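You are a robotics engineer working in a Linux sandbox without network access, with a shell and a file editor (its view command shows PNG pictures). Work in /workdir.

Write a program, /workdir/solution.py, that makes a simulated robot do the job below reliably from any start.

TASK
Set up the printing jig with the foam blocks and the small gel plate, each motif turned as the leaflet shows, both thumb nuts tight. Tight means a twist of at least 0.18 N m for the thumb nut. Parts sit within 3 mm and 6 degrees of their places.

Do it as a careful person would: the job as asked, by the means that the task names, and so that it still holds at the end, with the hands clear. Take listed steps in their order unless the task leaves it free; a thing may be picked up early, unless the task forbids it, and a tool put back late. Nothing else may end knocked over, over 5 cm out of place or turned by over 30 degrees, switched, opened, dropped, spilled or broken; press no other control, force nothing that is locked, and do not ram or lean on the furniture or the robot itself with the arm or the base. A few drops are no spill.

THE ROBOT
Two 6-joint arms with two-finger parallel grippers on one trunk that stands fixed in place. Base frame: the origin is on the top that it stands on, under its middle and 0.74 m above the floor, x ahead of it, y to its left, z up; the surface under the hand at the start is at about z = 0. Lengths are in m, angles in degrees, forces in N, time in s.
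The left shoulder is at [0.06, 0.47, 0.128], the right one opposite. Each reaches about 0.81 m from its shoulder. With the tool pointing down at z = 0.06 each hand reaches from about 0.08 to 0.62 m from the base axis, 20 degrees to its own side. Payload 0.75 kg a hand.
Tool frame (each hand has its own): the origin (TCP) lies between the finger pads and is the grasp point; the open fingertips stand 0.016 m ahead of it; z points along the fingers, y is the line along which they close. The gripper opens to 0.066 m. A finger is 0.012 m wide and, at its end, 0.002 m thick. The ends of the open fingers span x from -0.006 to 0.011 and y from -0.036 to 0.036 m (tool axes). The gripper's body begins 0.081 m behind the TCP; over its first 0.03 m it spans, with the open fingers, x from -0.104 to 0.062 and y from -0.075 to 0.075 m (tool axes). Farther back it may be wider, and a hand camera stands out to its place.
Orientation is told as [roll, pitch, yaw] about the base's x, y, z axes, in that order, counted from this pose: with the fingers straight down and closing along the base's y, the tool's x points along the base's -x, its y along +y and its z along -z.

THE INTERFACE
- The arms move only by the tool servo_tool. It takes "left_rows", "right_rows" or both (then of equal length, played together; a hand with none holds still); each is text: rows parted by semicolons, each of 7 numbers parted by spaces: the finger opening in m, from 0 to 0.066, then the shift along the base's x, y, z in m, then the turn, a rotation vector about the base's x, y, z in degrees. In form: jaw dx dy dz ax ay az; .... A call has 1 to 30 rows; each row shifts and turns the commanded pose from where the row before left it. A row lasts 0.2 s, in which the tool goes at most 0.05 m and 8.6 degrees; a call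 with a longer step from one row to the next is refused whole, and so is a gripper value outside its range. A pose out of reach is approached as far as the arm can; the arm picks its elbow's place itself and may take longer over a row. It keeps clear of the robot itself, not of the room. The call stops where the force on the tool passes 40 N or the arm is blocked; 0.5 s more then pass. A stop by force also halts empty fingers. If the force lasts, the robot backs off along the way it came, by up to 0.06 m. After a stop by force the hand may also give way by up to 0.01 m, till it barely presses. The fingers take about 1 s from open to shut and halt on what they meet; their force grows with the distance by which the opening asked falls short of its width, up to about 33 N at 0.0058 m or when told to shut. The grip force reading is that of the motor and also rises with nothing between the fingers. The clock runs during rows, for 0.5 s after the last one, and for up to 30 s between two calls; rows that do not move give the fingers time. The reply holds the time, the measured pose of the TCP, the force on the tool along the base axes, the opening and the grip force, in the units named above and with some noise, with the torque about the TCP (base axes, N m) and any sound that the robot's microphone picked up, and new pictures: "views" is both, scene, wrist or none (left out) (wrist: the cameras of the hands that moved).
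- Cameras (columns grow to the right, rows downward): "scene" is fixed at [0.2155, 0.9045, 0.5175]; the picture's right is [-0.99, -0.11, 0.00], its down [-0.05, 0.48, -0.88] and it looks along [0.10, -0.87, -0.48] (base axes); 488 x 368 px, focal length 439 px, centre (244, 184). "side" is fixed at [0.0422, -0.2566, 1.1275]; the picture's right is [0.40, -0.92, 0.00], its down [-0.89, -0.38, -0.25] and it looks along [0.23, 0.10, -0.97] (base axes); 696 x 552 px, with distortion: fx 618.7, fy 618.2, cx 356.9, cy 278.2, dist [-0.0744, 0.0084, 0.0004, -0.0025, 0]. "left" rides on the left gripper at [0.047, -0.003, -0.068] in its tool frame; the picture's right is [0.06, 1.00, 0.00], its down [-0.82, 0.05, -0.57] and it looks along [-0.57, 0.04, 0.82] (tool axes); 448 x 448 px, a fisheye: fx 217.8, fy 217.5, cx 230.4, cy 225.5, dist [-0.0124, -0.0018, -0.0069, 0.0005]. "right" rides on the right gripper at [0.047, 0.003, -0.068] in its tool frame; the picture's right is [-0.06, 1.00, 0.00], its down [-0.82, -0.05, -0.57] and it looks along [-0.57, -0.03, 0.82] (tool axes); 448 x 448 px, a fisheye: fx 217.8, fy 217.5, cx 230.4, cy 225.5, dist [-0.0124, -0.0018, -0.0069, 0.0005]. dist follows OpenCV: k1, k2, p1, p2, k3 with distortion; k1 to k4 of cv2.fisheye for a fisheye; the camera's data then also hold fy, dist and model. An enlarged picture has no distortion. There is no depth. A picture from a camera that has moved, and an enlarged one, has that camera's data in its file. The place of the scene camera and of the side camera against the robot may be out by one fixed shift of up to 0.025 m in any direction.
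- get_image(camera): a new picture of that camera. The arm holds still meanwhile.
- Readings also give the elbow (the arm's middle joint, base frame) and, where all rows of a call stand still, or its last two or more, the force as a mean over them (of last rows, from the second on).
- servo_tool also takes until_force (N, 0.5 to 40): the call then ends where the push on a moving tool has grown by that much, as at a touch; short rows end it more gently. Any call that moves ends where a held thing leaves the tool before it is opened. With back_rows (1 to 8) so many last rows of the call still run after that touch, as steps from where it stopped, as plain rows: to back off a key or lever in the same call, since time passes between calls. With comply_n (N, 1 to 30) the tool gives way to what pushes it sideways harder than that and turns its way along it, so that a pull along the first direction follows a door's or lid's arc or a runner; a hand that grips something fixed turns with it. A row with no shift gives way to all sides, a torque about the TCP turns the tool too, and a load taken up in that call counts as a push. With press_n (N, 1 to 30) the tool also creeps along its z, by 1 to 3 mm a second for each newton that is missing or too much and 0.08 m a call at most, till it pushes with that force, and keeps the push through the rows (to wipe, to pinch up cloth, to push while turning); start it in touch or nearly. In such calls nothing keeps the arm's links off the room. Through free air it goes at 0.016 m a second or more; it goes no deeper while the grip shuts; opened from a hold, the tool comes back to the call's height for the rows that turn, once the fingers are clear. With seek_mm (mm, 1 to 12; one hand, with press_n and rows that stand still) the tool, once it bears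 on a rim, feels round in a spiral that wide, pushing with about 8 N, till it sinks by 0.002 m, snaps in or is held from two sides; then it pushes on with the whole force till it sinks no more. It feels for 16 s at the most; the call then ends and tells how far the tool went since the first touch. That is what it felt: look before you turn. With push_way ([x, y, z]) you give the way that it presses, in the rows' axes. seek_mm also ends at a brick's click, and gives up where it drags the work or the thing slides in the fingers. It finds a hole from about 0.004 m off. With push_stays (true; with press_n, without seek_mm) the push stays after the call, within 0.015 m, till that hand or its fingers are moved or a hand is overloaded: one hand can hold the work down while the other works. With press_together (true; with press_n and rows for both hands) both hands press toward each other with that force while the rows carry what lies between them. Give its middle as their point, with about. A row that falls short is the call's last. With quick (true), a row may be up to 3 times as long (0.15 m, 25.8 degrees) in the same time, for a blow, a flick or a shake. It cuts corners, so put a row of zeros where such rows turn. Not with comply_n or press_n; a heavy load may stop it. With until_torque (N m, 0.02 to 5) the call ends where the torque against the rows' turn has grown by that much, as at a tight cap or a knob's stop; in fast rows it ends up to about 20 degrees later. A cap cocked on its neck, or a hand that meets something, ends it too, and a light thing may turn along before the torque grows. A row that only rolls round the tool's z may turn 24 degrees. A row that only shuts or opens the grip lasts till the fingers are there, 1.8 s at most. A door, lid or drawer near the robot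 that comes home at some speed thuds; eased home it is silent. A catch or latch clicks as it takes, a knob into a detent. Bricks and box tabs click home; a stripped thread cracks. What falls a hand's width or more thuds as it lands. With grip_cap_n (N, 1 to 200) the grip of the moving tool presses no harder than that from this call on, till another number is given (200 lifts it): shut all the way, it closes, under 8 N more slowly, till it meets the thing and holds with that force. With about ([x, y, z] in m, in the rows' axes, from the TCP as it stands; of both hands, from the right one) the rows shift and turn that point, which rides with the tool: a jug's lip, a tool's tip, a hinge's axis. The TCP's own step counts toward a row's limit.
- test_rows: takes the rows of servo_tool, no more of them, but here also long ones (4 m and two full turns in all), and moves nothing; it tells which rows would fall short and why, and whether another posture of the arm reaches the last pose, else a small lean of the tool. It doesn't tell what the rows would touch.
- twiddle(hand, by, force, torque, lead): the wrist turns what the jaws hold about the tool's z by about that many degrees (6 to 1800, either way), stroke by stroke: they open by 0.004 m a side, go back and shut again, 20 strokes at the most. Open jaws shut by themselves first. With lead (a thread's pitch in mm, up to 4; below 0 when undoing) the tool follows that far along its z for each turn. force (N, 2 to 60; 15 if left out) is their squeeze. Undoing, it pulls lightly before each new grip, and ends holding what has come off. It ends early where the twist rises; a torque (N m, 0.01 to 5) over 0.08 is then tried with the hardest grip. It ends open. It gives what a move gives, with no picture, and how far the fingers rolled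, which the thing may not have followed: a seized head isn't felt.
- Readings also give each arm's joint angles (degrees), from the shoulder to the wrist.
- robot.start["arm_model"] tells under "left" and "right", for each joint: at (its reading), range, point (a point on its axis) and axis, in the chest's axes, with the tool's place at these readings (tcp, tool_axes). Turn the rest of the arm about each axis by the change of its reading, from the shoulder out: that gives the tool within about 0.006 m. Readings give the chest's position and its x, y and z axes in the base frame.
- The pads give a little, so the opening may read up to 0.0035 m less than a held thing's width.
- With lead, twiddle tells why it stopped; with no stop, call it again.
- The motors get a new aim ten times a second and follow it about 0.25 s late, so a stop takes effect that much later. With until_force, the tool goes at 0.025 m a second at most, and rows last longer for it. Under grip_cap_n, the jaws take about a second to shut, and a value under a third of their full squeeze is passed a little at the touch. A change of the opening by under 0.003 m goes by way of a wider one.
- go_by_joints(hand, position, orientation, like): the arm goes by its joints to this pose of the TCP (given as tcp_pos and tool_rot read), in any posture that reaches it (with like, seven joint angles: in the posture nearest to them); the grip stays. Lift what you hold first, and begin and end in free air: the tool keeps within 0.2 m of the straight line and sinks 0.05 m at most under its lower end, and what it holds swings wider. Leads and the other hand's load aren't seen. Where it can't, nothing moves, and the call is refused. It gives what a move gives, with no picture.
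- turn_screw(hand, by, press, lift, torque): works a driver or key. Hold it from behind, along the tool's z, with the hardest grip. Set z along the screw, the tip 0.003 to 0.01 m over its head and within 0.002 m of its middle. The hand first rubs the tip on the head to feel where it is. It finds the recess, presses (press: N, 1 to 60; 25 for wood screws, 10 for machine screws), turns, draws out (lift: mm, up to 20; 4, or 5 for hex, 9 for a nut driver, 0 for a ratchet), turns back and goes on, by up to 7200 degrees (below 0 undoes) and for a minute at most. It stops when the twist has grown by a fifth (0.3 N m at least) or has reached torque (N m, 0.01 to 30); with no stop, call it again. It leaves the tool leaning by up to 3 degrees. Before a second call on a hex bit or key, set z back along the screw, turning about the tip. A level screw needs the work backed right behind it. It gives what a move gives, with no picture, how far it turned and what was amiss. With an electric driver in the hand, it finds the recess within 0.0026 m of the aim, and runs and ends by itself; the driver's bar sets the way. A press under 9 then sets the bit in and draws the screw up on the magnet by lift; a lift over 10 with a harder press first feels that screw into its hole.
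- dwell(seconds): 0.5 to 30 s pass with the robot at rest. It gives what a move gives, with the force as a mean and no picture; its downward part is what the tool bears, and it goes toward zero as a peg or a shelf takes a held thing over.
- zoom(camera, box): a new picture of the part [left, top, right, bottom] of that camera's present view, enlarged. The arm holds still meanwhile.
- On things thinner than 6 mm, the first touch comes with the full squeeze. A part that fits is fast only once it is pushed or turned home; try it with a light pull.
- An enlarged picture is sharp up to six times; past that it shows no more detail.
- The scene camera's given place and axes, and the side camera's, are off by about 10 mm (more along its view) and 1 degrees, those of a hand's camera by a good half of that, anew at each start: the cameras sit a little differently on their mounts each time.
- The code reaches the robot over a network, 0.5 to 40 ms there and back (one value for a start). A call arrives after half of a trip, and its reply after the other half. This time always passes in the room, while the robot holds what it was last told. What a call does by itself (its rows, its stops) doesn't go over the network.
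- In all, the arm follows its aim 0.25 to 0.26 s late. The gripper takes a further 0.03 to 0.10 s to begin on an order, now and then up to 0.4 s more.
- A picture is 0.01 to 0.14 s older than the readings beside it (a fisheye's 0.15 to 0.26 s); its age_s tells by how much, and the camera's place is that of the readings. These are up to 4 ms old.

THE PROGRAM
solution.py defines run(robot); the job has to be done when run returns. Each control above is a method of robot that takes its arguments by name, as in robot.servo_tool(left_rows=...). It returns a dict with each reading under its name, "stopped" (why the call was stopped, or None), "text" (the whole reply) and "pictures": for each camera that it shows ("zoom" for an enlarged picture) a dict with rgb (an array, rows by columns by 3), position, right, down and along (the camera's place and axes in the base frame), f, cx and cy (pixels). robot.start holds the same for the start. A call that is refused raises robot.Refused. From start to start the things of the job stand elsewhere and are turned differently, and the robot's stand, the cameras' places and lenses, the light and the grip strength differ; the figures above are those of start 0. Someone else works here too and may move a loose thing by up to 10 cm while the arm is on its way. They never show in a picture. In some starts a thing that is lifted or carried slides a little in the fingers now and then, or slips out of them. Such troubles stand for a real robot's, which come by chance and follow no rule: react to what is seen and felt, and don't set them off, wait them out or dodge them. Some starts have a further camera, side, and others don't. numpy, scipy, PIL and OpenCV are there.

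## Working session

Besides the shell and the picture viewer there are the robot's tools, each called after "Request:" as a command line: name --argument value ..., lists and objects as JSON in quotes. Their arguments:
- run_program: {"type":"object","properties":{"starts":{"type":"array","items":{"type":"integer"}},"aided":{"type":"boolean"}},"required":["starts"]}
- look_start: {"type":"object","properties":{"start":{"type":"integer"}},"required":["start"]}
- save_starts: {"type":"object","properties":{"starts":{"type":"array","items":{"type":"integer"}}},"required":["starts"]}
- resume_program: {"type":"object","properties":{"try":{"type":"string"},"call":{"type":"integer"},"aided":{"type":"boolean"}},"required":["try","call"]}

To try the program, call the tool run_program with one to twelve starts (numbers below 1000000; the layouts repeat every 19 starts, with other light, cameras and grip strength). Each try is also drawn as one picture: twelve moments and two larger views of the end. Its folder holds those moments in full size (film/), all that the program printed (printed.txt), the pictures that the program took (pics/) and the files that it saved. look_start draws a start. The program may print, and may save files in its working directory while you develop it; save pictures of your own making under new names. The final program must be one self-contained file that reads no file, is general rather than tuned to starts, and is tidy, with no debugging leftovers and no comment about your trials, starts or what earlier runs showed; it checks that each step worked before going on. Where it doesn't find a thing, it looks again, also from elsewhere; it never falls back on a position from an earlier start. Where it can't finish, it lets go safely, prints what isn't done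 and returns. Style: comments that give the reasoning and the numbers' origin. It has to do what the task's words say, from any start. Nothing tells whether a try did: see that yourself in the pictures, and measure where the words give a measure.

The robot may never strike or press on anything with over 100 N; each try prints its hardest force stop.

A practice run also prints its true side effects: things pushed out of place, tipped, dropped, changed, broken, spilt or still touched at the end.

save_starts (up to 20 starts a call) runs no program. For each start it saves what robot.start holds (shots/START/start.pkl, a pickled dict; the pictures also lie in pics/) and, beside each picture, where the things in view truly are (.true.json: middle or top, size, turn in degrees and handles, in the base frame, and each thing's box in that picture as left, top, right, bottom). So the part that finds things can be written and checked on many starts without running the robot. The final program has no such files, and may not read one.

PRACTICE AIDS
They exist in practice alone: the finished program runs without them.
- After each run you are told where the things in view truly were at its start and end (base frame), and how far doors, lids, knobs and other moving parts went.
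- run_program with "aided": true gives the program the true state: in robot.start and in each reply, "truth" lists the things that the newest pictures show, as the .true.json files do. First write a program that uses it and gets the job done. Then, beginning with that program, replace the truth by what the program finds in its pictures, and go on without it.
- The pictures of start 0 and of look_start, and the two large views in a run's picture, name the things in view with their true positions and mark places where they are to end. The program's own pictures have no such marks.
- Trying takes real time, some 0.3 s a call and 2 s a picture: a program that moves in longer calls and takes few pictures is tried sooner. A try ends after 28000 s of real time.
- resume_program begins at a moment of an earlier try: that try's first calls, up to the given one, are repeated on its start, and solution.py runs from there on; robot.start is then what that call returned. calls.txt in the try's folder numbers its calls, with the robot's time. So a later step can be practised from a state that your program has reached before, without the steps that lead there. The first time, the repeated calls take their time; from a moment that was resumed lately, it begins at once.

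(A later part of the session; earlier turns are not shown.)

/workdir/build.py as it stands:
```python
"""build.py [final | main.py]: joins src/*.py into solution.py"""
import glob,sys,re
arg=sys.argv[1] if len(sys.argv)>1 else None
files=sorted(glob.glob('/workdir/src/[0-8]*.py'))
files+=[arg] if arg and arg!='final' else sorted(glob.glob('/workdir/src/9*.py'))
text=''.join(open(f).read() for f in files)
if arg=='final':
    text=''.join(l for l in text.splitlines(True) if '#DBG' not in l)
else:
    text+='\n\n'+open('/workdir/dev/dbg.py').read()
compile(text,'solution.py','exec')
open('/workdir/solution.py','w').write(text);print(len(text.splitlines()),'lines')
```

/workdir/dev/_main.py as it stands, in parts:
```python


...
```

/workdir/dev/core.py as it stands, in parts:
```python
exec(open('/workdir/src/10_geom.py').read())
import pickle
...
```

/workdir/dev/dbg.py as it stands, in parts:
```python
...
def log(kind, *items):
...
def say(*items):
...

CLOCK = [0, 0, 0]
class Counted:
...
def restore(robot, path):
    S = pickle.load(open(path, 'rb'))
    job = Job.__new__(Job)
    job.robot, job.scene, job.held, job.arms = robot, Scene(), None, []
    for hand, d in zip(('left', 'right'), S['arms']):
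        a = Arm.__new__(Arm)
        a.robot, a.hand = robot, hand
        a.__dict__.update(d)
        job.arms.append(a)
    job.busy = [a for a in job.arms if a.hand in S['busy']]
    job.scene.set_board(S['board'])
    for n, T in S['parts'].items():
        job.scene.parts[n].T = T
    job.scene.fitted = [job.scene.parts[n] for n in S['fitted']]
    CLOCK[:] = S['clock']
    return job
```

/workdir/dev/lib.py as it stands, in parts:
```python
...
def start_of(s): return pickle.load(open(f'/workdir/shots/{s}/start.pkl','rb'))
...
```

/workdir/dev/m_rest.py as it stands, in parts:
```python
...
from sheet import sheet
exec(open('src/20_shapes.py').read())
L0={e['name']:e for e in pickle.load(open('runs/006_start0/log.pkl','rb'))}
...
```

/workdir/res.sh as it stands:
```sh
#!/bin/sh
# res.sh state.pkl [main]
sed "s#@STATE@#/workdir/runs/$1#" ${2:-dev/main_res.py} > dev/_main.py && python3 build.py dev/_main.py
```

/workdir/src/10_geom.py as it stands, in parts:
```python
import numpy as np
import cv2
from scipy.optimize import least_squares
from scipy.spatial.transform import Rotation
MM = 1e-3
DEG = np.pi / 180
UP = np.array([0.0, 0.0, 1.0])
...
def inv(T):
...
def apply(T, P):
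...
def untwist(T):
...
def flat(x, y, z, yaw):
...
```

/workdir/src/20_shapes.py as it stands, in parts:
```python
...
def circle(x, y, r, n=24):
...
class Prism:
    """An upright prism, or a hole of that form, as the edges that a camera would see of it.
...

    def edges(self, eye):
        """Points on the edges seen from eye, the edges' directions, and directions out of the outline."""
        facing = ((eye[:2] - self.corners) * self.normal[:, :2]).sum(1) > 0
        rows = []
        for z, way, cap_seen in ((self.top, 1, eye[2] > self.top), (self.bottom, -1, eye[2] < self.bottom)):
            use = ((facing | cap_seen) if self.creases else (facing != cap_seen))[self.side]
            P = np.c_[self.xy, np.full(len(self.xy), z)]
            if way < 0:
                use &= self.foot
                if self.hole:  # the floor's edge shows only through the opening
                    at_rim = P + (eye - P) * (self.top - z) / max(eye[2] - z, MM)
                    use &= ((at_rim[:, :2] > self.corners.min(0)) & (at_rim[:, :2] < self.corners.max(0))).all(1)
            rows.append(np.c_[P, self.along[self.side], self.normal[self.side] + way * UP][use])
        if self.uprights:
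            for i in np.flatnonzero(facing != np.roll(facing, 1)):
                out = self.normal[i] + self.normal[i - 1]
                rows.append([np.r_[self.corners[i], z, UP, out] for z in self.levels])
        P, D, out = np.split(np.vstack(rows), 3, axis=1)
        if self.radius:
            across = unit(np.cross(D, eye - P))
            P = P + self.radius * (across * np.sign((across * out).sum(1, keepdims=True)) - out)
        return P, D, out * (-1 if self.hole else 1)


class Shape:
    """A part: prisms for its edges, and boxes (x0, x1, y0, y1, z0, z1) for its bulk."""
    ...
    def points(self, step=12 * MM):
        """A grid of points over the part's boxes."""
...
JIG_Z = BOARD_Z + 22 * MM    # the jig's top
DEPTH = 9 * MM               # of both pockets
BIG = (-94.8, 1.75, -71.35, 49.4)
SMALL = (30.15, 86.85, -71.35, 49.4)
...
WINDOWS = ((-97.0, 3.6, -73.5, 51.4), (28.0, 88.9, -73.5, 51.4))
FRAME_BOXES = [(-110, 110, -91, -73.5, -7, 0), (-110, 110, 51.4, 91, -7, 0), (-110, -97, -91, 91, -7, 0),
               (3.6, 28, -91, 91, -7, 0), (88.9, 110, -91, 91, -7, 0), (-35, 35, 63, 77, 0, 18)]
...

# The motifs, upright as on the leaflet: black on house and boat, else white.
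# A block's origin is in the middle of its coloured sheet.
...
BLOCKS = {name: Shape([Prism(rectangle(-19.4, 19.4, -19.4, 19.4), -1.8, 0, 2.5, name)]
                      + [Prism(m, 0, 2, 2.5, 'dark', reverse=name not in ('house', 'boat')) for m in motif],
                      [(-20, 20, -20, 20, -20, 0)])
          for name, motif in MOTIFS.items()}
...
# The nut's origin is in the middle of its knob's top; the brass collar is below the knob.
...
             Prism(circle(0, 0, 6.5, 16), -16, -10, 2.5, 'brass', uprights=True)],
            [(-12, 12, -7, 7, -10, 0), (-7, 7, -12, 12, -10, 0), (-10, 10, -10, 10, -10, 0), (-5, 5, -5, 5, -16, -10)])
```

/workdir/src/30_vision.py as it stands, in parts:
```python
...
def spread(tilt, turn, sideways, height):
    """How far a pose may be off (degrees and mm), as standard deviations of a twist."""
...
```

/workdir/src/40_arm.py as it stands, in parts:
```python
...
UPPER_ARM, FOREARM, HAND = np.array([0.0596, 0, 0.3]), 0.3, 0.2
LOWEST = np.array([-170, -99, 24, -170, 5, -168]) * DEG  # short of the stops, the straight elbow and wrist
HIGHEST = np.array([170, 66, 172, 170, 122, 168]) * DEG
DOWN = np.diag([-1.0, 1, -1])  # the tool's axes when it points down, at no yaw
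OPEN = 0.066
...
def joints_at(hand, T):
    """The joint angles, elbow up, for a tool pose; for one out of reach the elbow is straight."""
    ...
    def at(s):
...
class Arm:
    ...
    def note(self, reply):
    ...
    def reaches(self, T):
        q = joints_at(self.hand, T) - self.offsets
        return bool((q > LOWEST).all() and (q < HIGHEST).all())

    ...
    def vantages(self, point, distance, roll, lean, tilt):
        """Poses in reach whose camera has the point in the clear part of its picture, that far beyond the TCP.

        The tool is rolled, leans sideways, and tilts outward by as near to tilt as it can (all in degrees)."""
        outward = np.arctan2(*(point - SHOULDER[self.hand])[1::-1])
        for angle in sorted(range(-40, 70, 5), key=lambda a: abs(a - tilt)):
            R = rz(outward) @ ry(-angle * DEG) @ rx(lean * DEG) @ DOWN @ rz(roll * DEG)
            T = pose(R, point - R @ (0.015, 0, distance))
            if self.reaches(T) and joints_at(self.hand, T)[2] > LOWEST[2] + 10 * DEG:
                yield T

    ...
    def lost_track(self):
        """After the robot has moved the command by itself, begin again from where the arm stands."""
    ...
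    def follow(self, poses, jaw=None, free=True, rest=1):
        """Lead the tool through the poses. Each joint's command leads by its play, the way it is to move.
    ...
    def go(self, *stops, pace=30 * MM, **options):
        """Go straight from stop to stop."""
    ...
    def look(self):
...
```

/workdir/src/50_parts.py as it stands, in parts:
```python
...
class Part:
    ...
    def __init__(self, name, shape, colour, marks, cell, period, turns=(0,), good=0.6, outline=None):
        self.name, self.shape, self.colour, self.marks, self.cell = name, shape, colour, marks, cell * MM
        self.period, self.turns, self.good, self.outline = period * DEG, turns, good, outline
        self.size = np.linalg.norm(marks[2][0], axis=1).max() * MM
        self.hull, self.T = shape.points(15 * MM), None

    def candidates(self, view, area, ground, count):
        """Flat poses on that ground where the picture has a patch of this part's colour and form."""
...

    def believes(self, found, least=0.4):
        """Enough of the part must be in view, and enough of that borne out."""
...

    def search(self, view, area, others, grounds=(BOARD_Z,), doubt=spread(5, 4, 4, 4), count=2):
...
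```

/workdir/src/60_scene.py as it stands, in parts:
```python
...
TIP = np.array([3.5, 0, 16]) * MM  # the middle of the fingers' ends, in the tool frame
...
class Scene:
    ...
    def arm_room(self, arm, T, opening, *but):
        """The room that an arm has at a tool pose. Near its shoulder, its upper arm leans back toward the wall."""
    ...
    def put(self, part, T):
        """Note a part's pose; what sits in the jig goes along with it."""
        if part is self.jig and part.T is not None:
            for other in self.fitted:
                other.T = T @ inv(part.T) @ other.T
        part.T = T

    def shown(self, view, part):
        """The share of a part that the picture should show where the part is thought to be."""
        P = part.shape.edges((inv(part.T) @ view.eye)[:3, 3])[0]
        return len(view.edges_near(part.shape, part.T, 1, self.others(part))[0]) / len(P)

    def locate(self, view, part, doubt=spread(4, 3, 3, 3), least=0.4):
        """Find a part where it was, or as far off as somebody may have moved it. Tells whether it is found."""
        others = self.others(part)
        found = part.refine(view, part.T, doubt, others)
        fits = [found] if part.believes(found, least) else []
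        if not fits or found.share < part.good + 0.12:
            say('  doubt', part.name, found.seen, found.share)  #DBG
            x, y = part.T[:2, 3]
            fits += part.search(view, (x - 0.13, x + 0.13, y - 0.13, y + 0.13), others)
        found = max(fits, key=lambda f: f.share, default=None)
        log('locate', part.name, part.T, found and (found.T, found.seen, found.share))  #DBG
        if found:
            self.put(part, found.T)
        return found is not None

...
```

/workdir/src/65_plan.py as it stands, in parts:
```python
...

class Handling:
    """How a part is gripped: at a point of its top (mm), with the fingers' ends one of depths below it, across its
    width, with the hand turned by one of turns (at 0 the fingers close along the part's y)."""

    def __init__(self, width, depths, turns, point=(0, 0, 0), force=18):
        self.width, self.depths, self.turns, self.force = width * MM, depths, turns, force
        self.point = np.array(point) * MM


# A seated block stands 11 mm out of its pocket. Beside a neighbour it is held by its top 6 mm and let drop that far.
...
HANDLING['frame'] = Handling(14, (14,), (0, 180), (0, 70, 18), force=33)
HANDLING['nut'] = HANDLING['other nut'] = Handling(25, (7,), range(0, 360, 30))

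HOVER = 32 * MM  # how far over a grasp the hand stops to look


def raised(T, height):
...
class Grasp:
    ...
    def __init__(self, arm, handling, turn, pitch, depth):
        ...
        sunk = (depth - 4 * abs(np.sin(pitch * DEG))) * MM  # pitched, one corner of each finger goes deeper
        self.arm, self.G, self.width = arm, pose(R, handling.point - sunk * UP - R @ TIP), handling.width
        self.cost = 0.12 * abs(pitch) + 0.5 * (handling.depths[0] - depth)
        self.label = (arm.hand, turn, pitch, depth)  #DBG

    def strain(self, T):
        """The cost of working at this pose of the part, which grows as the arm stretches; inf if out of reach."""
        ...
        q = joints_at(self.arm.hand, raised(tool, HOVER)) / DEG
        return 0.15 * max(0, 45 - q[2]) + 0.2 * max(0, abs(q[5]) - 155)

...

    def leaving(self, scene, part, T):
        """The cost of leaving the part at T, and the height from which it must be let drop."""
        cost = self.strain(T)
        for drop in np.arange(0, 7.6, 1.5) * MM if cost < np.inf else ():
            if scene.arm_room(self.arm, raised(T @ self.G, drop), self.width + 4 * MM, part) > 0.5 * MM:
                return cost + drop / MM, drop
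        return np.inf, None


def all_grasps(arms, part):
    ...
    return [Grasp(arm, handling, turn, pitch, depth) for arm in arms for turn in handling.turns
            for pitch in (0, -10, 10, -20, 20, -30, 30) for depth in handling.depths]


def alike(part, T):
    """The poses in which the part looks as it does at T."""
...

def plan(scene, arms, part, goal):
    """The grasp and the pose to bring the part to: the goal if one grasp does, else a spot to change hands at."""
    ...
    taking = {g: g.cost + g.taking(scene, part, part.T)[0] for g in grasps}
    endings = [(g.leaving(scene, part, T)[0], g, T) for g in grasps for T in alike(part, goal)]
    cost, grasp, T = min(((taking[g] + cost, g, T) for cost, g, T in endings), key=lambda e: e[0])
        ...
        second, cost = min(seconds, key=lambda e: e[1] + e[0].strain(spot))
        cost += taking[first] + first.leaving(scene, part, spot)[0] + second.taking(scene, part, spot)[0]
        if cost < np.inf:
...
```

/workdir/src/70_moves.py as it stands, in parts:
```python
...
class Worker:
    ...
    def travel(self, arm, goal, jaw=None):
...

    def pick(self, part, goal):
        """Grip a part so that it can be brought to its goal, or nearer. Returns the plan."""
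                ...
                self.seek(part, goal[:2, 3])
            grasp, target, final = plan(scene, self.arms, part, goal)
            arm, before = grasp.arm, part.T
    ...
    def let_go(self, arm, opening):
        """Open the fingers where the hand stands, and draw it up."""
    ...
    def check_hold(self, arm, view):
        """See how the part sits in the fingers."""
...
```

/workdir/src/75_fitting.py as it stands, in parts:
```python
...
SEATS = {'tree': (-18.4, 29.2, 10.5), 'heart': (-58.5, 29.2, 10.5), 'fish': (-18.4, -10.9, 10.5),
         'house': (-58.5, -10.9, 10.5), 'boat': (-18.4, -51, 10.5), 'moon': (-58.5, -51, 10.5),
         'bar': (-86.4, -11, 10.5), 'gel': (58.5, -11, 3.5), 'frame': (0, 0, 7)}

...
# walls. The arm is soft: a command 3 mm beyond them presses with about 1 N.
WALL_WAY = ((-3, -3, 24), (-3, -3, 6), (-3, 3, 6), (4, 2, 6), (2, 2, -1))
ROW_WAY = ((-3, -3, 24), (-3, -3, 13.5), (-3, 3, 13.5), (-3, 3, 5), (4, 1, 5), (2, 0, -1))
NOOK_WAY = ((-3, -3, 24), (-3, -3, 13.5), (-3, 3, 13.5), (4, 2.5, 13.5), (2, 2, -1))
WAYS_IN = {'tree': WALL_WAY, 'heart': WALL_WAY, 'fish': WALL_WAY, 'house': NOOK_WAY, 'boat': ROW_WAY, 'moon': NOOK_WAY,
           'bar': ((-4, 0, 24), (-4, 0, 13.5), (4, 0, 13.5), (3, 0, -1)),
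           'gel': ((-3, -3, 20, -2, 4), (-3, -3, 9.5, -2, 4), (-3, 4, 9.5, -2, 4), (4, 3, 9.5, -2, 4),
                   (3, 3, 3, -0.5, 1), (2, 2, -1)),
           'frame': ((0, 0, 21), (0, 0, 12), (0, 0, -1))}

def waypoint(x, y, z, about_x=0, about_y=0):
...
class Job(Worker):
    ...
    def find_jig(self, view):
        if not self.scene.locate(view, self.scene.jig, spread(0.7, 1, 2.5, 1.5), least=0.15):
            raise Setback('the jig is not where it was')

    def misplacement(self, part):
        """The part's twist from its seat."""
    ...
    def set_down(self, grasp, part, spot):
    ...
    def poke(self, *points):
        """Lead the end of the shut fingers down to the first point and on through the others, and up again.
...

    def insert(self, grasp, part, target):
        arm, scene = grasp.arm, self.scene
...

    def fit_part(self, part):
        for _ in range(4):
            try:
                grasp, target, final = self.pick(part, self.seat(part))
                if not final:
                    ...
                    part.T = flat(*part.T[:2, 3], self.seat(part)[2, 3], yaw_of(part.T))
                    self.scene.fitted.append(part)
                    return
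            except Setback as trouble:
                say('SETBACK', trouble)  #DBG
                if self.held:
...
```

View /workdir/dev/s.png

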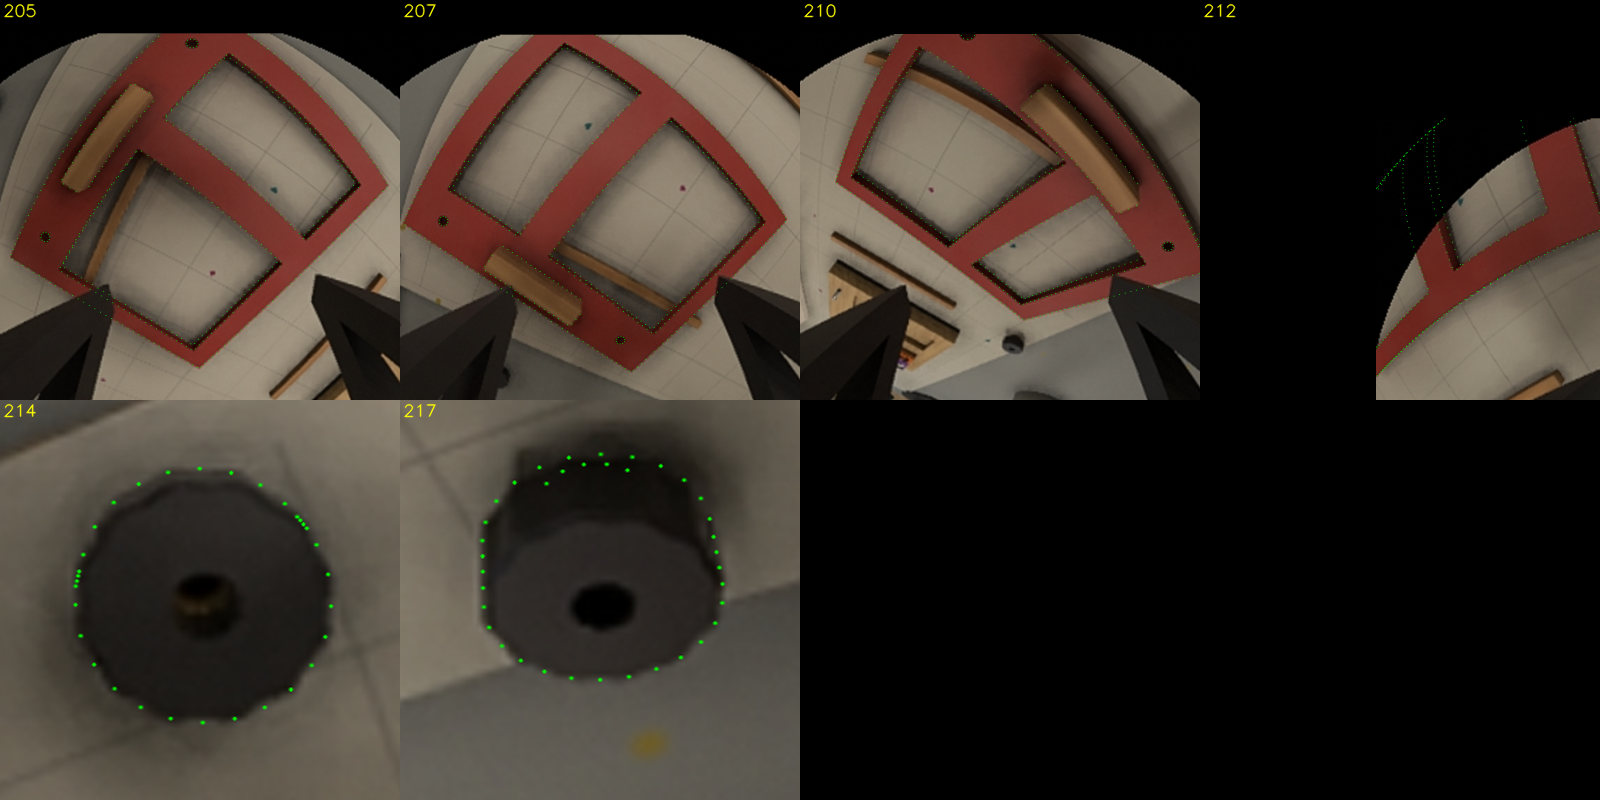

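```bash
cd /workdir && python3 - <<'E'
p='src/10_geom.py';s=open(p).read()
s=s.replace("import numpy as np\nimport cv2\n","import copy\n\nimport cv2\nimport numpy as np\n")
open(p,'w').write(s)
p='src/20_shapes.py';s=open(p).read()
s=s.replace('''    def edges(self, eye):
        """Points on the edges seen''','''    def moved(self, by):
        new = copy.copy(self)
        new.corners, new.xy = self.corners + by[:2], self.xy + by[:2]
        new.bottom, new.top, new.levels = self.bottom + by[2], self.top + by[2], self.levels + by[2]
        return new

    def edges(self, eye):
        """Points on the edges seen''')
s=s.replace('''    def edges(self, eye):
        """As Prism.edges''','''    def joined(self, other, at):
        return Shape(self.prisms + [p.moved(at) for p in other.prisms],
                     np.vstack([self.boxes, other.boxes + at[:, None]]) / MM)

    def edges(self, eye):
        """As Prism.edges''')
s=s.replace("DEPTH = 9 * MM               # of both pockets\n","")
s=s.replace('''NUT = Shape([Prism(circle(0, 0, 12.6), -10, 0, 2.5, 'soot', uprights=True),
''','''NUT = Shape([Prism(circle(0, 0, 12.6), -10, 0, 2.5, 'soot', uprights=True),
             Prism(circle(0, 0, 3.2, 12), -16, 0, 2.5, hole=True, creases=True, foot=False),
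''')
open(p,'w').write(s)
p='src/50_parts.py';s=open(p).read()
s=s.replace('''    def believes(self, found, least=0.4):
        """Enough of the part must be in view, and enough of that borne out."""
        return found.share > self.good and found.seen > least * len(self.shape.edges(np.array([0.05, 0.05, 0.2]))[0])
''','''    def believes(self, found):
        """Enough of the part must be in view, and enough of that borne out."""
        return found.share > self.good and found.seen > self.least
''')
s=s.replace('''        self.hull, self.T = shape.points(15 * MM), None
''','''        self.hull, self.T = shape.points(15 * MM), None
        self.least = 0.4 * len(shape.edges(np.array([0.05, 0.05, 0.2]))[0])
''')
open(p,'w').write(s)
p='src/60_scene.py';s=open(p).read()
s=s.replace("doubt=spread(4, 3, 3, 3), least=0.4):","doubt=spread(4, 3, 3, 3)):")
s=s.replace("fits = [found] if part.believes(found, least) else []","fits = [found] if found.share > part.good and found.seen > min(part.least, 60) else []")
s=s.replace('''    def shown(self, view, part):''','''    def lock(self):
        """From now on the fitted parts count as parts of the jig, and so help to find it."""
        for part in self.fitted:
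            if part.T is not None:
                self.jig.shape, part.T = self.jig.shape.joined(part.shape, np.array(SEATS[part.name]) * MM), None

    def shown(self, view, part):''')
s=s.replace('''            for other in self.fitted:
                other.T = T @ inv(part.T) @ other.T''','''            for other in self.fitted:
                other.T = other.T if other.T is None else T @ inv(part.T) @ other.T''')
open(p,'w').write(s)
p='src/75_fitting.py';s=open(p).read()
s=s.replace(", least=0.15)",")")
a=s.index("    def insert(self");b=s.index("    def fit_part")
s=s[:a]+'''    def wiggle(self, arm, T, radius):
        """Rub the held part round its pose T in a circle, rocking it about the vertical, so that it finds its way in."""
        angles = np.arange(0, 361, 30) * DEG
        arm.follow([T @ flat(radius * np.cos(a), radius * np.sin(a), 0, 0.4 * DEG * radius / MM * np.sin(2 * a))
                    @ inv(self.held[1]) for a in angles] + [T @ inv(self.held[1])], free=False)

    def lower(self, grasp, part, turn):
        """One try at leading the held part into its seat. Tells whether it got as deep as the fingers let it."""
        arm, scene = grasp.arm, self.scene
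        way = [waypoint(*point) @ turn for point in WAYS_IN[part.name]]
        for _ in range(3):
            self.travel(arm, self.seat(part) @ way[0] @ inv(self.held[1]))
            view = arm.look()
            self.check_hold(arm, view)
            self.find_jig(view)
            off = untwist(inv(self.seat(part) @ way[0]) @ part.T)
            if np.linalg.norm(off[3:]) < 4 * MM and np.linalg.norm(off[:3]) < 2.5 * DEG:
                break
        seat, in_hand = self.seat(part), inv(self.held[1])
        drop = next(h for h in np.arange(0, 0.05, 0.5 * MM)
                    if scene.arm_room(arm, raised(seat @ turn @ in_hand, h), grasp.width + 4 * MM, part) > 0)
        for T in way[1:]:
            arm.go(seat @ raised(T, max(0, drop - 5 * MM - T[2, 3])) @ in_hand, pace=4 * MM, free=False)
            e = untwist(inv(seat) @ arm.tool @ self.held[1] @ inv(turn))  #DBG
            say('  at', T[:3, 3] / MM, '->', e[3:] / MM, e[:3] / DEG, 'drop', drop / MM)  #DBG
        for radius in (1.5 * MM, 2.5 * MM, 3.5 * MM, None):
            height = (inv(seat) @ arm.tool @ self.held[1])[2, 3]
            if height < drop + 3 * MM:
                return True
            say('  wiggle', height / MM)  #DBG
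            if radius:
                self.wiggle(arm, raised(seat @ turn, height - 6 * MM), radius)
        return False

    def insert(self, grasp, part, target):
        arm, scene = grasp.arm, self.scene
        turn = inv(self.seat(part)) @ target
        any(self.lower(grasp, part, turn) for _ in range(3))
        self.let_go(arm, grasp.width + 4 * MM)
        view = arm.look()
        if part.name != 'frame':
            self.find_jig(view)
        scene.locate(view, part)
        e = self.misplacement(part)
        say('PLACED', part.name, e[3:] / MM, e[:3] / DEG)  #DBG
        if part.name in ('bar', 'gel'):
            for y in (-45, 45):
                self.poke((np.array(SEATS[part.name]) + (0, y, -6)) * MM + part.shape.high[2] * UP)
            return True
        return np.linalg.norm(e[3:]) < 3.5 * MM and np.linalg.norm(e[:3]) < 4 * DEG

'''+s[b:]
s=s.replace('''                    self.scene.fitted.append(part)
''','''                    self.scene.fitted.append(part)
                    if part.name not in BLOCKS:
                        self.scene.lock()
''')
s=s.replace("(2, 2, -1))","(2, 2, -2))").replace("(2, 0, -1))","(2, 0, -2))").replace("(3, 0, -1))","(2, 0, -2))")
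s=s.replace("'frame': ((0, 0, 21), (0, 0, 12), (0, 0, -1))","'frame': ((0, 0, 24), (0, 0, 19), (0, 0, 11), (0, 0, -2))")
s=s.replace("((-3, -3, 20, -2, 4),","((-3, -3, 22, -2, 4),")
open(p,'w').write(s)
p='dev/dbg.py';s=open(p).read()
s=s.replace("    CLOCK[:] = S['clock']\n","""    if 'bar' in S['fitted']:
        for p in job.scene.fitted:
            p.T = np.eye(4)
        job.scene.lock()
    CLOCK[:] = S['clock']
""")
open(p,'w').write(s)
E
./res.sh 016_start1/state_bar_186.pkl
```

```text
1476 lines
```

Request:
resume_program --try "016_start1" --call 186

```text
start 1: the program ran to its end; ended at 373 s after 14 calls; force stops 0; side effects: pj gel is still touched; picture: runs/018_start1/film.png
truly, at the start (base frame, m): printing jig middle [0.314, 0.002, 0.025], turned -90.0 degrees; pink heart block middle [0.232, 0.377, 0.017], turned 7.0 degrees; green tree block middle [0.436, 0.361, 0.017], turned -131.0 degrees; yellow house block middle [0.397, 0.277, 0.017], turned -166.0 degrees; blue fish block middle [0.161, 0.12, 0.017], turned -59.0 degrees; purple moon block middle [0.391, 0.198, 0.017], turned -91.0 degrees; orange boat block middle [0.304, 0.16, 0.017], turned 177.0 degrees; black lock bar middle [0.157, 0.273, 0.016], turned 50.0 degrees; small gel plate middle [0.266, 0.508, 0.015], turned -161.0 degrees; red paper frame middle [0.289, -0.318, 0.025], turned 171.0 degrees; thumb nut middle [0.173, -0.162, 0.014], turned 127.0 degrees; thumb nut middle [0.285, -0.506, 0.008], turned 9.0 degrees; white work board middle [0.423, 0.002, 0.007], turned -90.0 degrees; leaflet middle [0.572, 0.002, 0.139], turned -90.0 degrees
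truly, at the end (base frame, m): printing jig middle [0.314, 0.002, 0.025], turned -90.0 degrees; pink heart block middle [0.344, 0.06, 0.029], turned -90.0 degrees; green tree block middle [0.344, 0.02, 0.029], turned -90.0 degrees; yellow house block middle [0.303, 0.06, 0.029], turned -90.0 degrees; blue fish block middle [0.304, 0.02, 0.029], turned -90.0 degrees; purple moon block middle [0.263, 0.059, 0.029], turned -90.0 degrees; orange boat block middle [0.264, 0.02, 0.029], turned -90.0 degrees; black lock bar middle [0.302, 0.088, 0.028], turned -90.0 degrees; small gel plate middle [0.302, -0.054, 0.039], turned -90.0 degrees; red paper frame middle [0.29, -0.318, 0.025], turned 171.0 degrees; thumb nut middle [0.173, -0.162, 0.014], turned 127.0 degrees; thumb nut middle [0.285, -0.506, 0.008], turned 9.0 degrees; white work board middle [0.423, 0.002, 0.007], turned -90.0 degrees; leaflet middle [0.572, 0.002, 0.139], turned -90.0 degrees
M, free=False)
    ~~~~~~^^^^^^^^^^^^^^^^^^^^^^^^^^^^^^^^^^^^^^^^^^^^^^^^^^^^^^^^^^^^^^^^^^^^^^^^^^^^^^^^^^^^^^
  File "solution.py", line 675, in go
    raise Setback(f'the {self.hand} arm has no way to {np.round(B[:3, 3], 3)}')
<run_path>.Setback: the left arm has no way to [ 0.3   -0.059  0.055]
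```

```bash
cd /workdir && cat > log.sh <<'E'
#!/bin/sh
# log.sh run [grep -v pattern]
d=$(ls -d /workdir/runs/$1* | head -1)
grep -v '^ ' $d/say.txt | sed 's/np.float64//g; s/  */ /g' | cut -c1-160 | grep -Ev "${2:-zzzz}"
E
chmod +x log.sh; ./log.sh 018
```

```text
[186 334s p44] plan gel ('left', 90, 10, 10.5) 4.45
[190 349s p45] seen gel [-2.42 -2.41 -3.55] [ 1.42 2.36 -6.69] tilt 0.51 z 15.61 0.07
[193 354s p45] grip [-0.03 -0.14 -1.18] width 55.60
[197 369s p46] hold gel 210 0.73 [-3.21 0.64 1.08] [1.08 1.95 1.78] tip in part [-0.33 -1.37 -2.36] w 55.60
[199 371s p47] hold gel 211 0.70 [-0.08 0.19 -0.04] [ 0.08 0.06 -0.03] tip in part [-0.4 -1.43 -2.34] w 55.60
[199 371s p47] doubt jig 431 0.73
[200 373s p47] at [-3. -3. 9.5] -> [-4. -2.33 10.21] [-1.84 4. 0.13] drop 0.50
[200 373s p47] SETBACK the left arm has no way to [ 0.3 -0.059 0.055]
[200 373s p47] Traceback (most recent call last):
<run_path>.Setback: the left arm has no way to [ 0.3 -0.059 0.055]
```

```bash
cd /workdir && python3 - <<'E'
exec(open('/workdir/dev/lib.py').read())
m=start_of(0)['arm_model']
for h in m:
    print(h,[(j['at'],j['range']) for j in m[h]['joints']] if isinstance(m[h],dict) and 'joints' in m[h] else m[h])
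E
```

```text
left {'at': [56.17, 42.93, 0.0, 25.73, 0.16, 112.8, 55.72], 'range': [[-175.0, 175.0], [-104.0, 70.0], [0.0, 0.0], [2.0, 178.0], [-175.0, 175.0], [-105.0, 126.0], [-175.0, 175.0]], 'point': [[0.06, 0.47, -0.048], [0.06, 0.47, 0.0], [0.06, 0.47, 0.0], [0.198, 0.264, 0.1791], [0.3017, 0.1093, 0.2519], [0.3536, 0.0319, 0.2883], [0.3519, 0.034, 0.1835]], 'axis': [[0.0, 0.0, -1.0], [0.8307, 0.5567, 0.0], [0.0, 0.0, 0.0], [0.8307, 0.5567, 0.0], [-0.5186, 0.7738, -0.3638], [0.8313, 0.5559, -0.0026], [0.0163, -0.0198, 0.9997]], 'slides': [False, False, False, False, False, False, False], 'tcp': [0.3504, 0.0358, 0.0886], 'tool_axes': [[-0.9998, 0.0079, 0.0157], [0.0082, 0.9998, 0.0196], [-0.0155, 0.0198, -0.9997]]}
right {'at': [37.05, -5.31, 0.0, 77.37, 0.0, 109.0, 36.89], 'range': [[-175.0, 175.0], [-104.0, 70.0], [0.0, 0.0], [2.0, 178.0], [-175.0, 175.0], [-105.0, 126.0], [-175.0, 175.0]], 'point': [[0.06, -0.47, -0.048], [0.06, -0.47, 0.0], [0.06, -0.47, 0.0], [0.0852, -0.451, 0.3043], [0.237, -0.3363, 0.3659], [0.3129, -0.279, 0.3967], [0.3114, -0.2802, 0.2919]], 'axis': [[0.0, 0.0, 1.0], [-0.6025, 0.7981, 0.0], [0.0, 0.0, 0.0], [-0.6025, 0.7981, 0.0], [0.7593, 0.5733, 0.308], [-0.6025, 0.7981, 0.0], [-0.0148, -0.0112, -0.9998]], 'slides': [False, False, False, False, False, False, False], 'tcp': [0.3101, -0.2813, 0.197], 'tool_axes': [[-0.9999, -0.002, 0.014], [-0.0021, 0.9999, -0.0111], [-0.014, -0.0112, -0.9998]]}
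```

```bash
cd /workdir && python3 - <<'E'
p='src/40_arm.py';s=open(p).read()
s=s.replace('''LOWEST = np.array([-170, -99, 24, -170, 5, -168]) * DEG  # short of the stops, the straight elbow and wrist
HIGHEST = np.array([170, 66, 172, 170, 122, 168]) * DEG
''','''LOWEST = np.array([-173, -102, 15, -173, 3, -173]) * DEG  # just short of the stops, and of a straight elbow or wrist
HIGHEST = np.array([173, 68, 176, 173, 124.5, 173]) * DEG
SPARE = np.array([3, 3, 9, 3, 2.5, 5]) * DEG  # what plans leave of these ranges, for corrections
''')
s=s.replace("return bool((q > LOWEST).all() and (q < HIGHEST).all())","return bool((q > LOWEST + SPARE).all() and (q < HIGHEST - SPARE).all())")
s=s.replace("joints_at(self.hand, T)[2] > LOWEST[2] + 10 * DEG","joints_at(self.hand, T)[2] > 34 * DEG")
open(p,'w').write(s)
p='src/65_plan.py';s=open(p).read()
s=s.replace('''        return 0.15 * max(0, 45 - q[2]) + 0.2 * max(0, abs(q[5]) - 155)''','''        return 0.012 * max(0, 58 - q[2]) ** 2 + 0.3 * max(0, abs(q[5]) - 155) + 0.3 * max(0, q[4] - 116)''')
s=s.replace('''    def leaving(self, scene, part, T):
        """The cost of leaving the part at T, and the height from which it must be let drop."""
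        cost = self.strain(T)
''','''    def leaving(self, scene, part, T, way=()):
        """The cost of leaving the part at T, to which it comes by these poses."""
        cost = max(self.strain(pose) for pose in (T, *way))
''').replace('''                return cost + drop / MM, drop
        return np.inf, None''','''                return cost + drop / MM
        return np.inf''')
s=s.replace('''def plan(scene, arms, part, goal):''','''def plan(scene, arms, part, goal, way):''')
s=s.replace("endings = [(g.leaving(scene, part, T)[0], g, T) for g in grasps for T in alike(part, goal)]","""endings = [(g.leaving(scene, part, T, [goal @ step @ inv(goal) @ T for step in way]), g, T)
               for g in grasps for T in alike(part, goal)]""")
s=s.replace("first.leaving(scene, part, spot)[0]","first.leaving(scene, part, spot)")
open(p,'w').write(s)
p='src/70_moves.py';s=open(p).read()
s=s.replace("def pick(self, part, goal):","def pick(self, part, goal, way=()):").replace("plan(scene, self.arms, part, goal)","plan(scene, self.arms, part, goal, way)")
open(p,'w').write(s)
p='src/75_fitting.py';s=open(p).read()
s=s.replace("self.pick(part, self.seat(part))","self.pick(part, self.seat(part), [waypoint(*WAYS_IN[part.name][1])])")
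open(p,'w').write(s)
E
./res.sh 016_start1/state_bar_186.pkl
```

```text
1478 lines
```

Request:
resume_program --try "016_start1" --call 186

```text
start 1: the program ran to its end; ended at 461 s after 57 calls; force stops 0; side effects: none; picture: runs/019_start1/film.png
truly, at the start (base frame, m): printing jig middle [0.314, 0.002, 0.025], turned -90.0 degrees; pink heart block middle [0.232, 0.377, 0.017], turned 7.0 degrees; green tree block middle [0.436, 0.361, 0.017], turned -131.0 degrees; yellow house block middle [0.397, 0.277, 0.017], turned -166.0 degrees; blue fish block middle [0.161, 0.12, 0.017], turned -59.0 degrees; purple moon block middle [0.391, 0.198, 0.017], turned -91.0 degrees; orange boat block middle [0.304, 0.16, 0.017], turned 177.0 degrees; black lock bar middle [0.157, 0.273, 0.016], turned 50.0 degrees; small gel plate middle [0.266, 0.508, 0.015], turned -161.0 degrees; red paper frame middle [0.289, -0.318, 0.025], turned 171.0 degrees; thumb nut middle [0.173, -0.162, 0.014], turned 127.0 degrees; thumb nut middle [0.285, -0.506, 0.008], turned 9.0 degrees; white work board middle [0.423, 0.002, 0.007], turned -90.0 degrees; leaflet middle [0.572, 0.002, 0.139], turned -90.0 degrees
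truly, at the end (base frame, m): printing jig middle [0.314, 0.002, 0.025], turned -90.0 degrees; pink heart block middle [0.344, 0.06, 0.029], turned -90.0 degrees; green tree block middle [0.344, 0.02, 0.029], turned -90.0 degrees; yellow house block middle [0.304, 0.06, 0.029], turned -90.0 degrees; blue fish block middle [0.304, 0.02, 0.029], turned -90.0 degrees; purple moon block middle [0.263, 0.06, 0.029], turned -90.0 degrees; orange boat block middle [0.265, 0.02, 0.029], turned -90.0 degrees; black lock bar middle [0.302, 0.088, 0.028], turned -90.0 degrees; small gel plate middle [0.304, -0.057, 0.029], turned -90.0 degrees; red paper frame middle [0.315, 0.002, 0.041], turned -90.0 degrees; thumb nut middle [0.173, -0.162, 0.014], turned 127.0 degrees; thumb nut middle [0.285, -0.506, 0.008], turned 9.0 degrees; folded teal t-shirt middle [0.242, 0.736, 0.03], turned -89.0 degrees; folded teal t-shirt middle [0.248, 0.742, 0.01], turned -91.0 degrees; pink t-shirt middle [0.459, 0.752, 0.033]
```

```bash
cd /workdir && ./log.sh 019
```

```text
[186 334s p44] plan gel ('left', 90, 30, 10.5) 7.10
[190 350s p45] seen gel [-4.46 -2.24 -3.14] [ 1.27 2.71 -6.01] tilt 2.40 z 16.31 0.07
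[193 354s p45] grip [ 0.08 -0.47 -0.48] width 55.50
[197 369s p46] hold gel 211 0.74 [-0.34 0.82 0.46] [1.01 1.38 0.26] tip in part [-0.24 -0.54 -0.12] w 55.50
[197 369s p46] doubt jig 509 0.74
[199 371s p47] hold gel 211 0.76 [0.03 0.12 0.02] [0.04 0.07 0.06] tip in part [-0.28 -0.61 -0.18] w 55.50
[199 371s p47] doubt jig 485 0.73
[200 373s p47] at [-3. -3. 9.5] -> [-3.18 -2.48 9.99] [-2. 3.79 0.34] drop 0.50
[201 374s p47] at [-3. 4. 9.5] -> [-2.19 -0.18 8.59] [-2.07 4.23 -0.13] drop 0.50
[202 376s p47] at [4. 3. 9.5] -> [0.22 0. 6.83] [-2.48 4.86 0.27] drop 0.50
[203 377s p47] at [3. 3. 3.] -> [-0.27 0.15 5.41] [-0.91 1.68 0.33] drop 0.50
[204 378s p47] at [ 2. 2. -2.] -> [-0.35 0.09 4.4 ] [-0.2 0.73 0.42] drop 0.50
[204 378s p47] wiggle 4.40
[209 385s p48] PLACED gel [-0.23 -1.59 -3.64] [-0.06 -0.37 0.06]
[211 389s p48] poke [ 58.5 -56. 6. ] -> [ 60.03 -55.35 10.93]
[214 394s p48] poke [58.5 34. 6. ] -> [60.6 34.18 13.11]
[215 395s p48] plan frame ('right', 0, 10, 14) 1.44
[220 413s p49] review found nut [ 0.28 -0.5 0.02] 0.60
[220 413s p49] review found other nut [ 0.28 -0.5 0.02] 0.52
[220 413s p49] seen frame [ 0.23 -0.23 0.03] [0.25 0.32 0.14] tilt 2.98 z 19.44 0.03
[223 418s p49] grip [ 0.14 0.04 -0.49] width 12.90
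[227 432s p50] hold frame 167 0.82 [-0.1 0.25 -0.11] [1.59 0.95 0.08] tip in part [-1.03 69.86 4.4 ] w 12.90
[227 432s p50] doubt jig 629 0.73
[228 434s p50] at [ 0. 0. 19.] -> [ 0.58 1.06 18.52] [ 0.17 -0.18 -0.2 ] drop 0.00
[229 435s p50] at [ 0. 0. 11.] -> [ 0.13 0.68 13.59] [ 0.17 0.22 -0.14] drop 0.00
[230 437s p50] at [ 0. 0. -2.] -> [ 0.53 0.81 10.14] [ 0.46 0.52 -0.04] drop 0.00
[230 437s p50] wiggle 10.14
[231 440s p50] wiggle 10.35
[232 444s p50] wiggle 10.48
[233 447s p50] wiggle 4.22
[235 449s p51] hold frame 166 0.82 [ 0.26 1.59 -0.22] [0.41 0.11 0.4 ] tip in part [-1.81 69.76 3.64] w 12.90
[236 450s p51] at [ 0. 0. 19.] -> [ 1.48 0.15 17.45] [-0.21 -0.16 0. ] drop 0.00
[237 451s p51] at [ 0. 0. 11.] -> [ 1.62 -1.07 7.99] [-0.11 -0.54 -0.16] drop 0.00
[238 453s p51] at [ 0. 0. -2.] -> [ 0.47 -0.56 2.43] [ 0.09 -0.24 -0.14] drop 0.00
[242 456s p52] PLACED frame [-0.18 0.7 2.94] [ 0.22 -0.37 -0.22]
```

```bash
cd /workdir && python3 - <<'E'
p='src/65_plan.py';s=open(p).read()
a=s.index("class Handling");b=s.index("HOVER =")
s=s[:a]+'''class Handling:
    """How a part is gripped: across its width at a point of its top (mm), with the fingers' ends one of depths below
    it, and the hand turned by one of turns (at 0 the fingers close along the part's y). A part that is to be
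    screwed must be on the wrist's axis, which lies beside the middle of the fingers' ends, and in line with it."""

    def __init__(self, width, depths, turns, point=(0, 0, 0), force=18, screwed=False):
        self.width, self.depths, self.turns, self.force = width * MM, depths, turns, force
        self.point, self.tip = np.array(point) * MM, TIP * (not screwed, 1, 1)
        self.pitches, self.pitch_cost = ((0, -5, 5, -10, 10, -15, 15), 3) if screwed else (range(-30, 31, 10), 0.12)


# A seated block stands 10 mm out of its pocket. Beside a neighbour it is held by its top 5 mm and let drop that far.
HANDLING = {name: Handling(40, (13, 8.5, 5), (0, 90, 180, 270)) for name in BLOCKS}
HANDLING['bar'] = Handling(16, (13, 5.5), (90, 270))
HANDLING['gel'] = Handling(56, (16, 10.5), (90, 270), (0, 0, 8.5))
HANDLING['frame'] = Handling(14, (14,), (0, 180), (0, 70, 18), force=33)
HANDLING['nut'] = HANDLING['other nut'] = Handling(25, (8,), range(0, 360, 30), screwed=True)

'''+s[b:]
s=s.replace("sunk * UP - R @ TIP)","sunk * UP - R @ handling.tip)").replace("self.cost = 0.12 * abs(pitch)","self.cost = handling.pitch_cost * abs(pitch)")
s=s.replace("for pitch in (0, -10, 10, -20, 20, -30, 30) for depth","for pitch in handling.pitches for depth")
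open(p,'w').write(s)
p='src/75_fitting.py';s=open(p).read()
s=s.replace("'frame': (0, 0, 7)}","'frame': (0, 0, 8),\n         'nut': (80, 72, 24), 'other nut': (-80, 72, 24)}")
s=s.replace("(0, 0, 11), (0, 0, -2))}","(0, 0, 8), (0, 0, -6)),\n           'nut': ((0, 0, 17), (0, 0, 11), (0, 0, 3)), 'other nut': ((0, 0, 17), (0, 0, 11), (0, 0, 3))}")
open(p,'w').write(s)
p='src/20_shapes.py';s=open(p).read()
a=s.index("FRAME_BOXES =");b=s.index("# The motifs")
s=s[:a]+s[a:b].replace("-7, 0","-8, 0")+s[b:]
open(p,'w').write(s)
E
cat > dev/main_nut.py <<'E'


def run(robot):
    job = restore(Counted(robot), '@STATE@')
    try:
        part = job.scene.parts['nut']
        while True:
            grasp, target, final = job.pick(part, job.seat(part), [waypoint(0, 0, 11)])
            if final:
                break
            job.set_down(grasp, part, target)
        arm = grasp.arm
        turn = inv(job.seat(part)) @ target
        job.travel(arm, job.seat(part) @ waypoint(0, 0, 17) @ turn @ inv(job.held[1]))
        view = arm.look()
        job.check_hold(arm, view)
        job.find_jig(view)
        seat, in_hand = job.seat(part), inv(job.held[1])
        say('axis', apply(job.held[1], (0, 0, 0)) / MM, job.held[1][:3, 2], arm.q / DEG)
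        for p in ((0, 0, 11), (0, 0, 7), (0, 0, 3), (4, 0, 3), (-4, 0, 3), (0, 4, 3), (0, -4, 3), (0, 0, 3)):
            arm.go(seat @ waypoint(*p) @ turn @ in_hand, pace=4 * MM, free=False)
            e = untwist(inv(seat) @ arm.tool @ job.held[1] @ inv(turn))
            say('  at', p, '->', e[3:] / MM, e[:3] / DEG)
        for by in (360, 720, 1800, 1800):
            r = arm.note(job.robot.twiddle(hand=arm.hand, by=by, force=15, torque=0.25, lead=1))
            e = untwist(inv(seat) @ arm.tool @ job.held[1] @ inv(turn))
            say('twiddle', by, r['stopped'], e[3:] / MM, arm.q / DEG, arm.width / MM, [k for k in r if 'left' not in k and 'right' not in k])
            say('T', [l for l in r['text'].split('\n') if not l.startswith(('left_', 'right_', 'chest'))], r[arm.hand + '_moment'])
            arm.lost_track()
            arm.look()
            if r['stopped']:
                break
    except Exception:
        say(traceback.format_exc())
E
ls runs/019_start1 | grep state;./res.sh 019_start1/state_frame_242.pkl dev/main_nut.py
```

```text
state_frame_242.pkl
state_gel_215.pkl
1503 lines
```

Request:
resume_program --try "019_start1" --call 242

```text
start 1: the program ran to its end; ended at 473 s after 10 calls; force stops 0; side effects: none; picture: runs/020_start1/film.png
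truly, at the start (base frame, m): printing jig middle [0.314, 0.002, 0.025], turned -90.0 degrees; pink heart block middle [0.232, 0.377, 0.017], turned 7.0 degrees; green tree block middle [0.436, 0.361, 0.017], turned -131.0 degrees; yellow house block middle [0.397, 0.277, 0.017], turned -166.0 degrees; blue fish block middle [0.161, 0.12, 0.017], turned -59.0 degrees; purple moon block middle [0.391, 0.198, 0.017], turned -91.0 degrees; orange boat block middle [0.304, 0.16, 0.017], turned 177.0 degrees; black lock bar middle [0.157, 0.273, 0.016], turned 50.0 degrees; small gel plate middle [0.266, 0.508, 0.015], turned -161.0 degrees; red paper frame middle [0.289, -0.318, 0.025], turned 171.0 degrees; thumb nut middle [0.173, -0.162, 0.014], turned 127.0 degrees; thumb nut middle [0.285, -0.506, 0.008], turned 9.0 degrees; white work board middle [0.423, 0.002, 0.007], turned -90.0 degrees; leaflet middle [0.572, 0.002, 0.139], turned -90.0 degrees
truly, at the end (base frame, m): printing jig middle [0.314, 0.002, 0.025], turned -90.0 degrees; pink heart block middle [0.344, 0.059, 0.029], turned -90.0 degrees; green tree block middle [0.344, 0.02, 0.029], turned -90.0 degrees; yellow house block middle [0.303, 0.059, 0.029], turned -90.0 degrees; blue fish block middle [0.304, 0.02, 0.029], turned -90.0 degrees; purple moon block middle [0.263, 0.059, 0.029], turned -90.0 degrees; orange boat block middle [0.265, 0.02, 0.029], turned -90.0 degrees; black lock bar middle [0.302, 0.088, 0.028], turned -90.0 degrees; small gel plate middle [0.304, -0.057, 0.029], turned -90.0 degrees; red paper frame middle [0.315, 0.003, 0.041], turned -90.0 degrees; thumb nut middle [0.173, -0.162, 0.014], turned 127.0 degrees; thumb nut middle [0.285, -0.506, 0.008], turned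 9.0 degrees; folded teal t-shirt middle [0.242, 0.736, 0.03], turned -89.0 degrees; folded teal t-shirt middle [0.248, 0.742, 0.01], turned -91.0 degrees; white work board middle [0.423, 0.002, 0.007], turned -90.0 degrees; pink t-shirt middle [0.459, 0.752, 0.033]
```

```bash
cd /workdir && cut -c1-700 runs/020_start1/say.txt
```

```text
[242 456s p52] plan nut ('right', 0, 0, 8) 0.00
[244 462s p53]   doubt nut 16 0.71
[246 465s p54] spot nut 0 []
[248 468s p55] spot nut 0 []
[250 470s p56] spot nut 0 []
[252 473s p57] spot nut 1 (array([ 235.04, -113.29,   24.82]), np.float64(-0.052651106319475414), np.float64(0.4860263688932051))
[252 473s p57] Traceback (most recent call last):
  File "solution.py", line 1413, in run
    grasp, target, final = job.pick(part, job.seat(part), [waypoint(0, 0, 11)])
                           ~~~~~~~~^^^^^^^^^^^^^^^^^^^^^^^^^^^^^^^^^^^^^^^^^^^^
  File "solution.py", line 1212, in pick
    grasp, target, final = plan(scene, self.arms, part, goal, way)
                           ~~~~^^^^^^^^^^^^^^^^^^^^^^^^^^^^^^^^^^^
  File "solution.py", line 1066, in plan
    raise Setback(f'no grasp brings the {part.name} to its place')
<run_path>.Setback: no grasp brings the nut to its place
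```

```bash
cd /workdir && python3 dev/show.py 020_start1 244,246,252 1.18
```

```text
244 []
246 []
252 []
```

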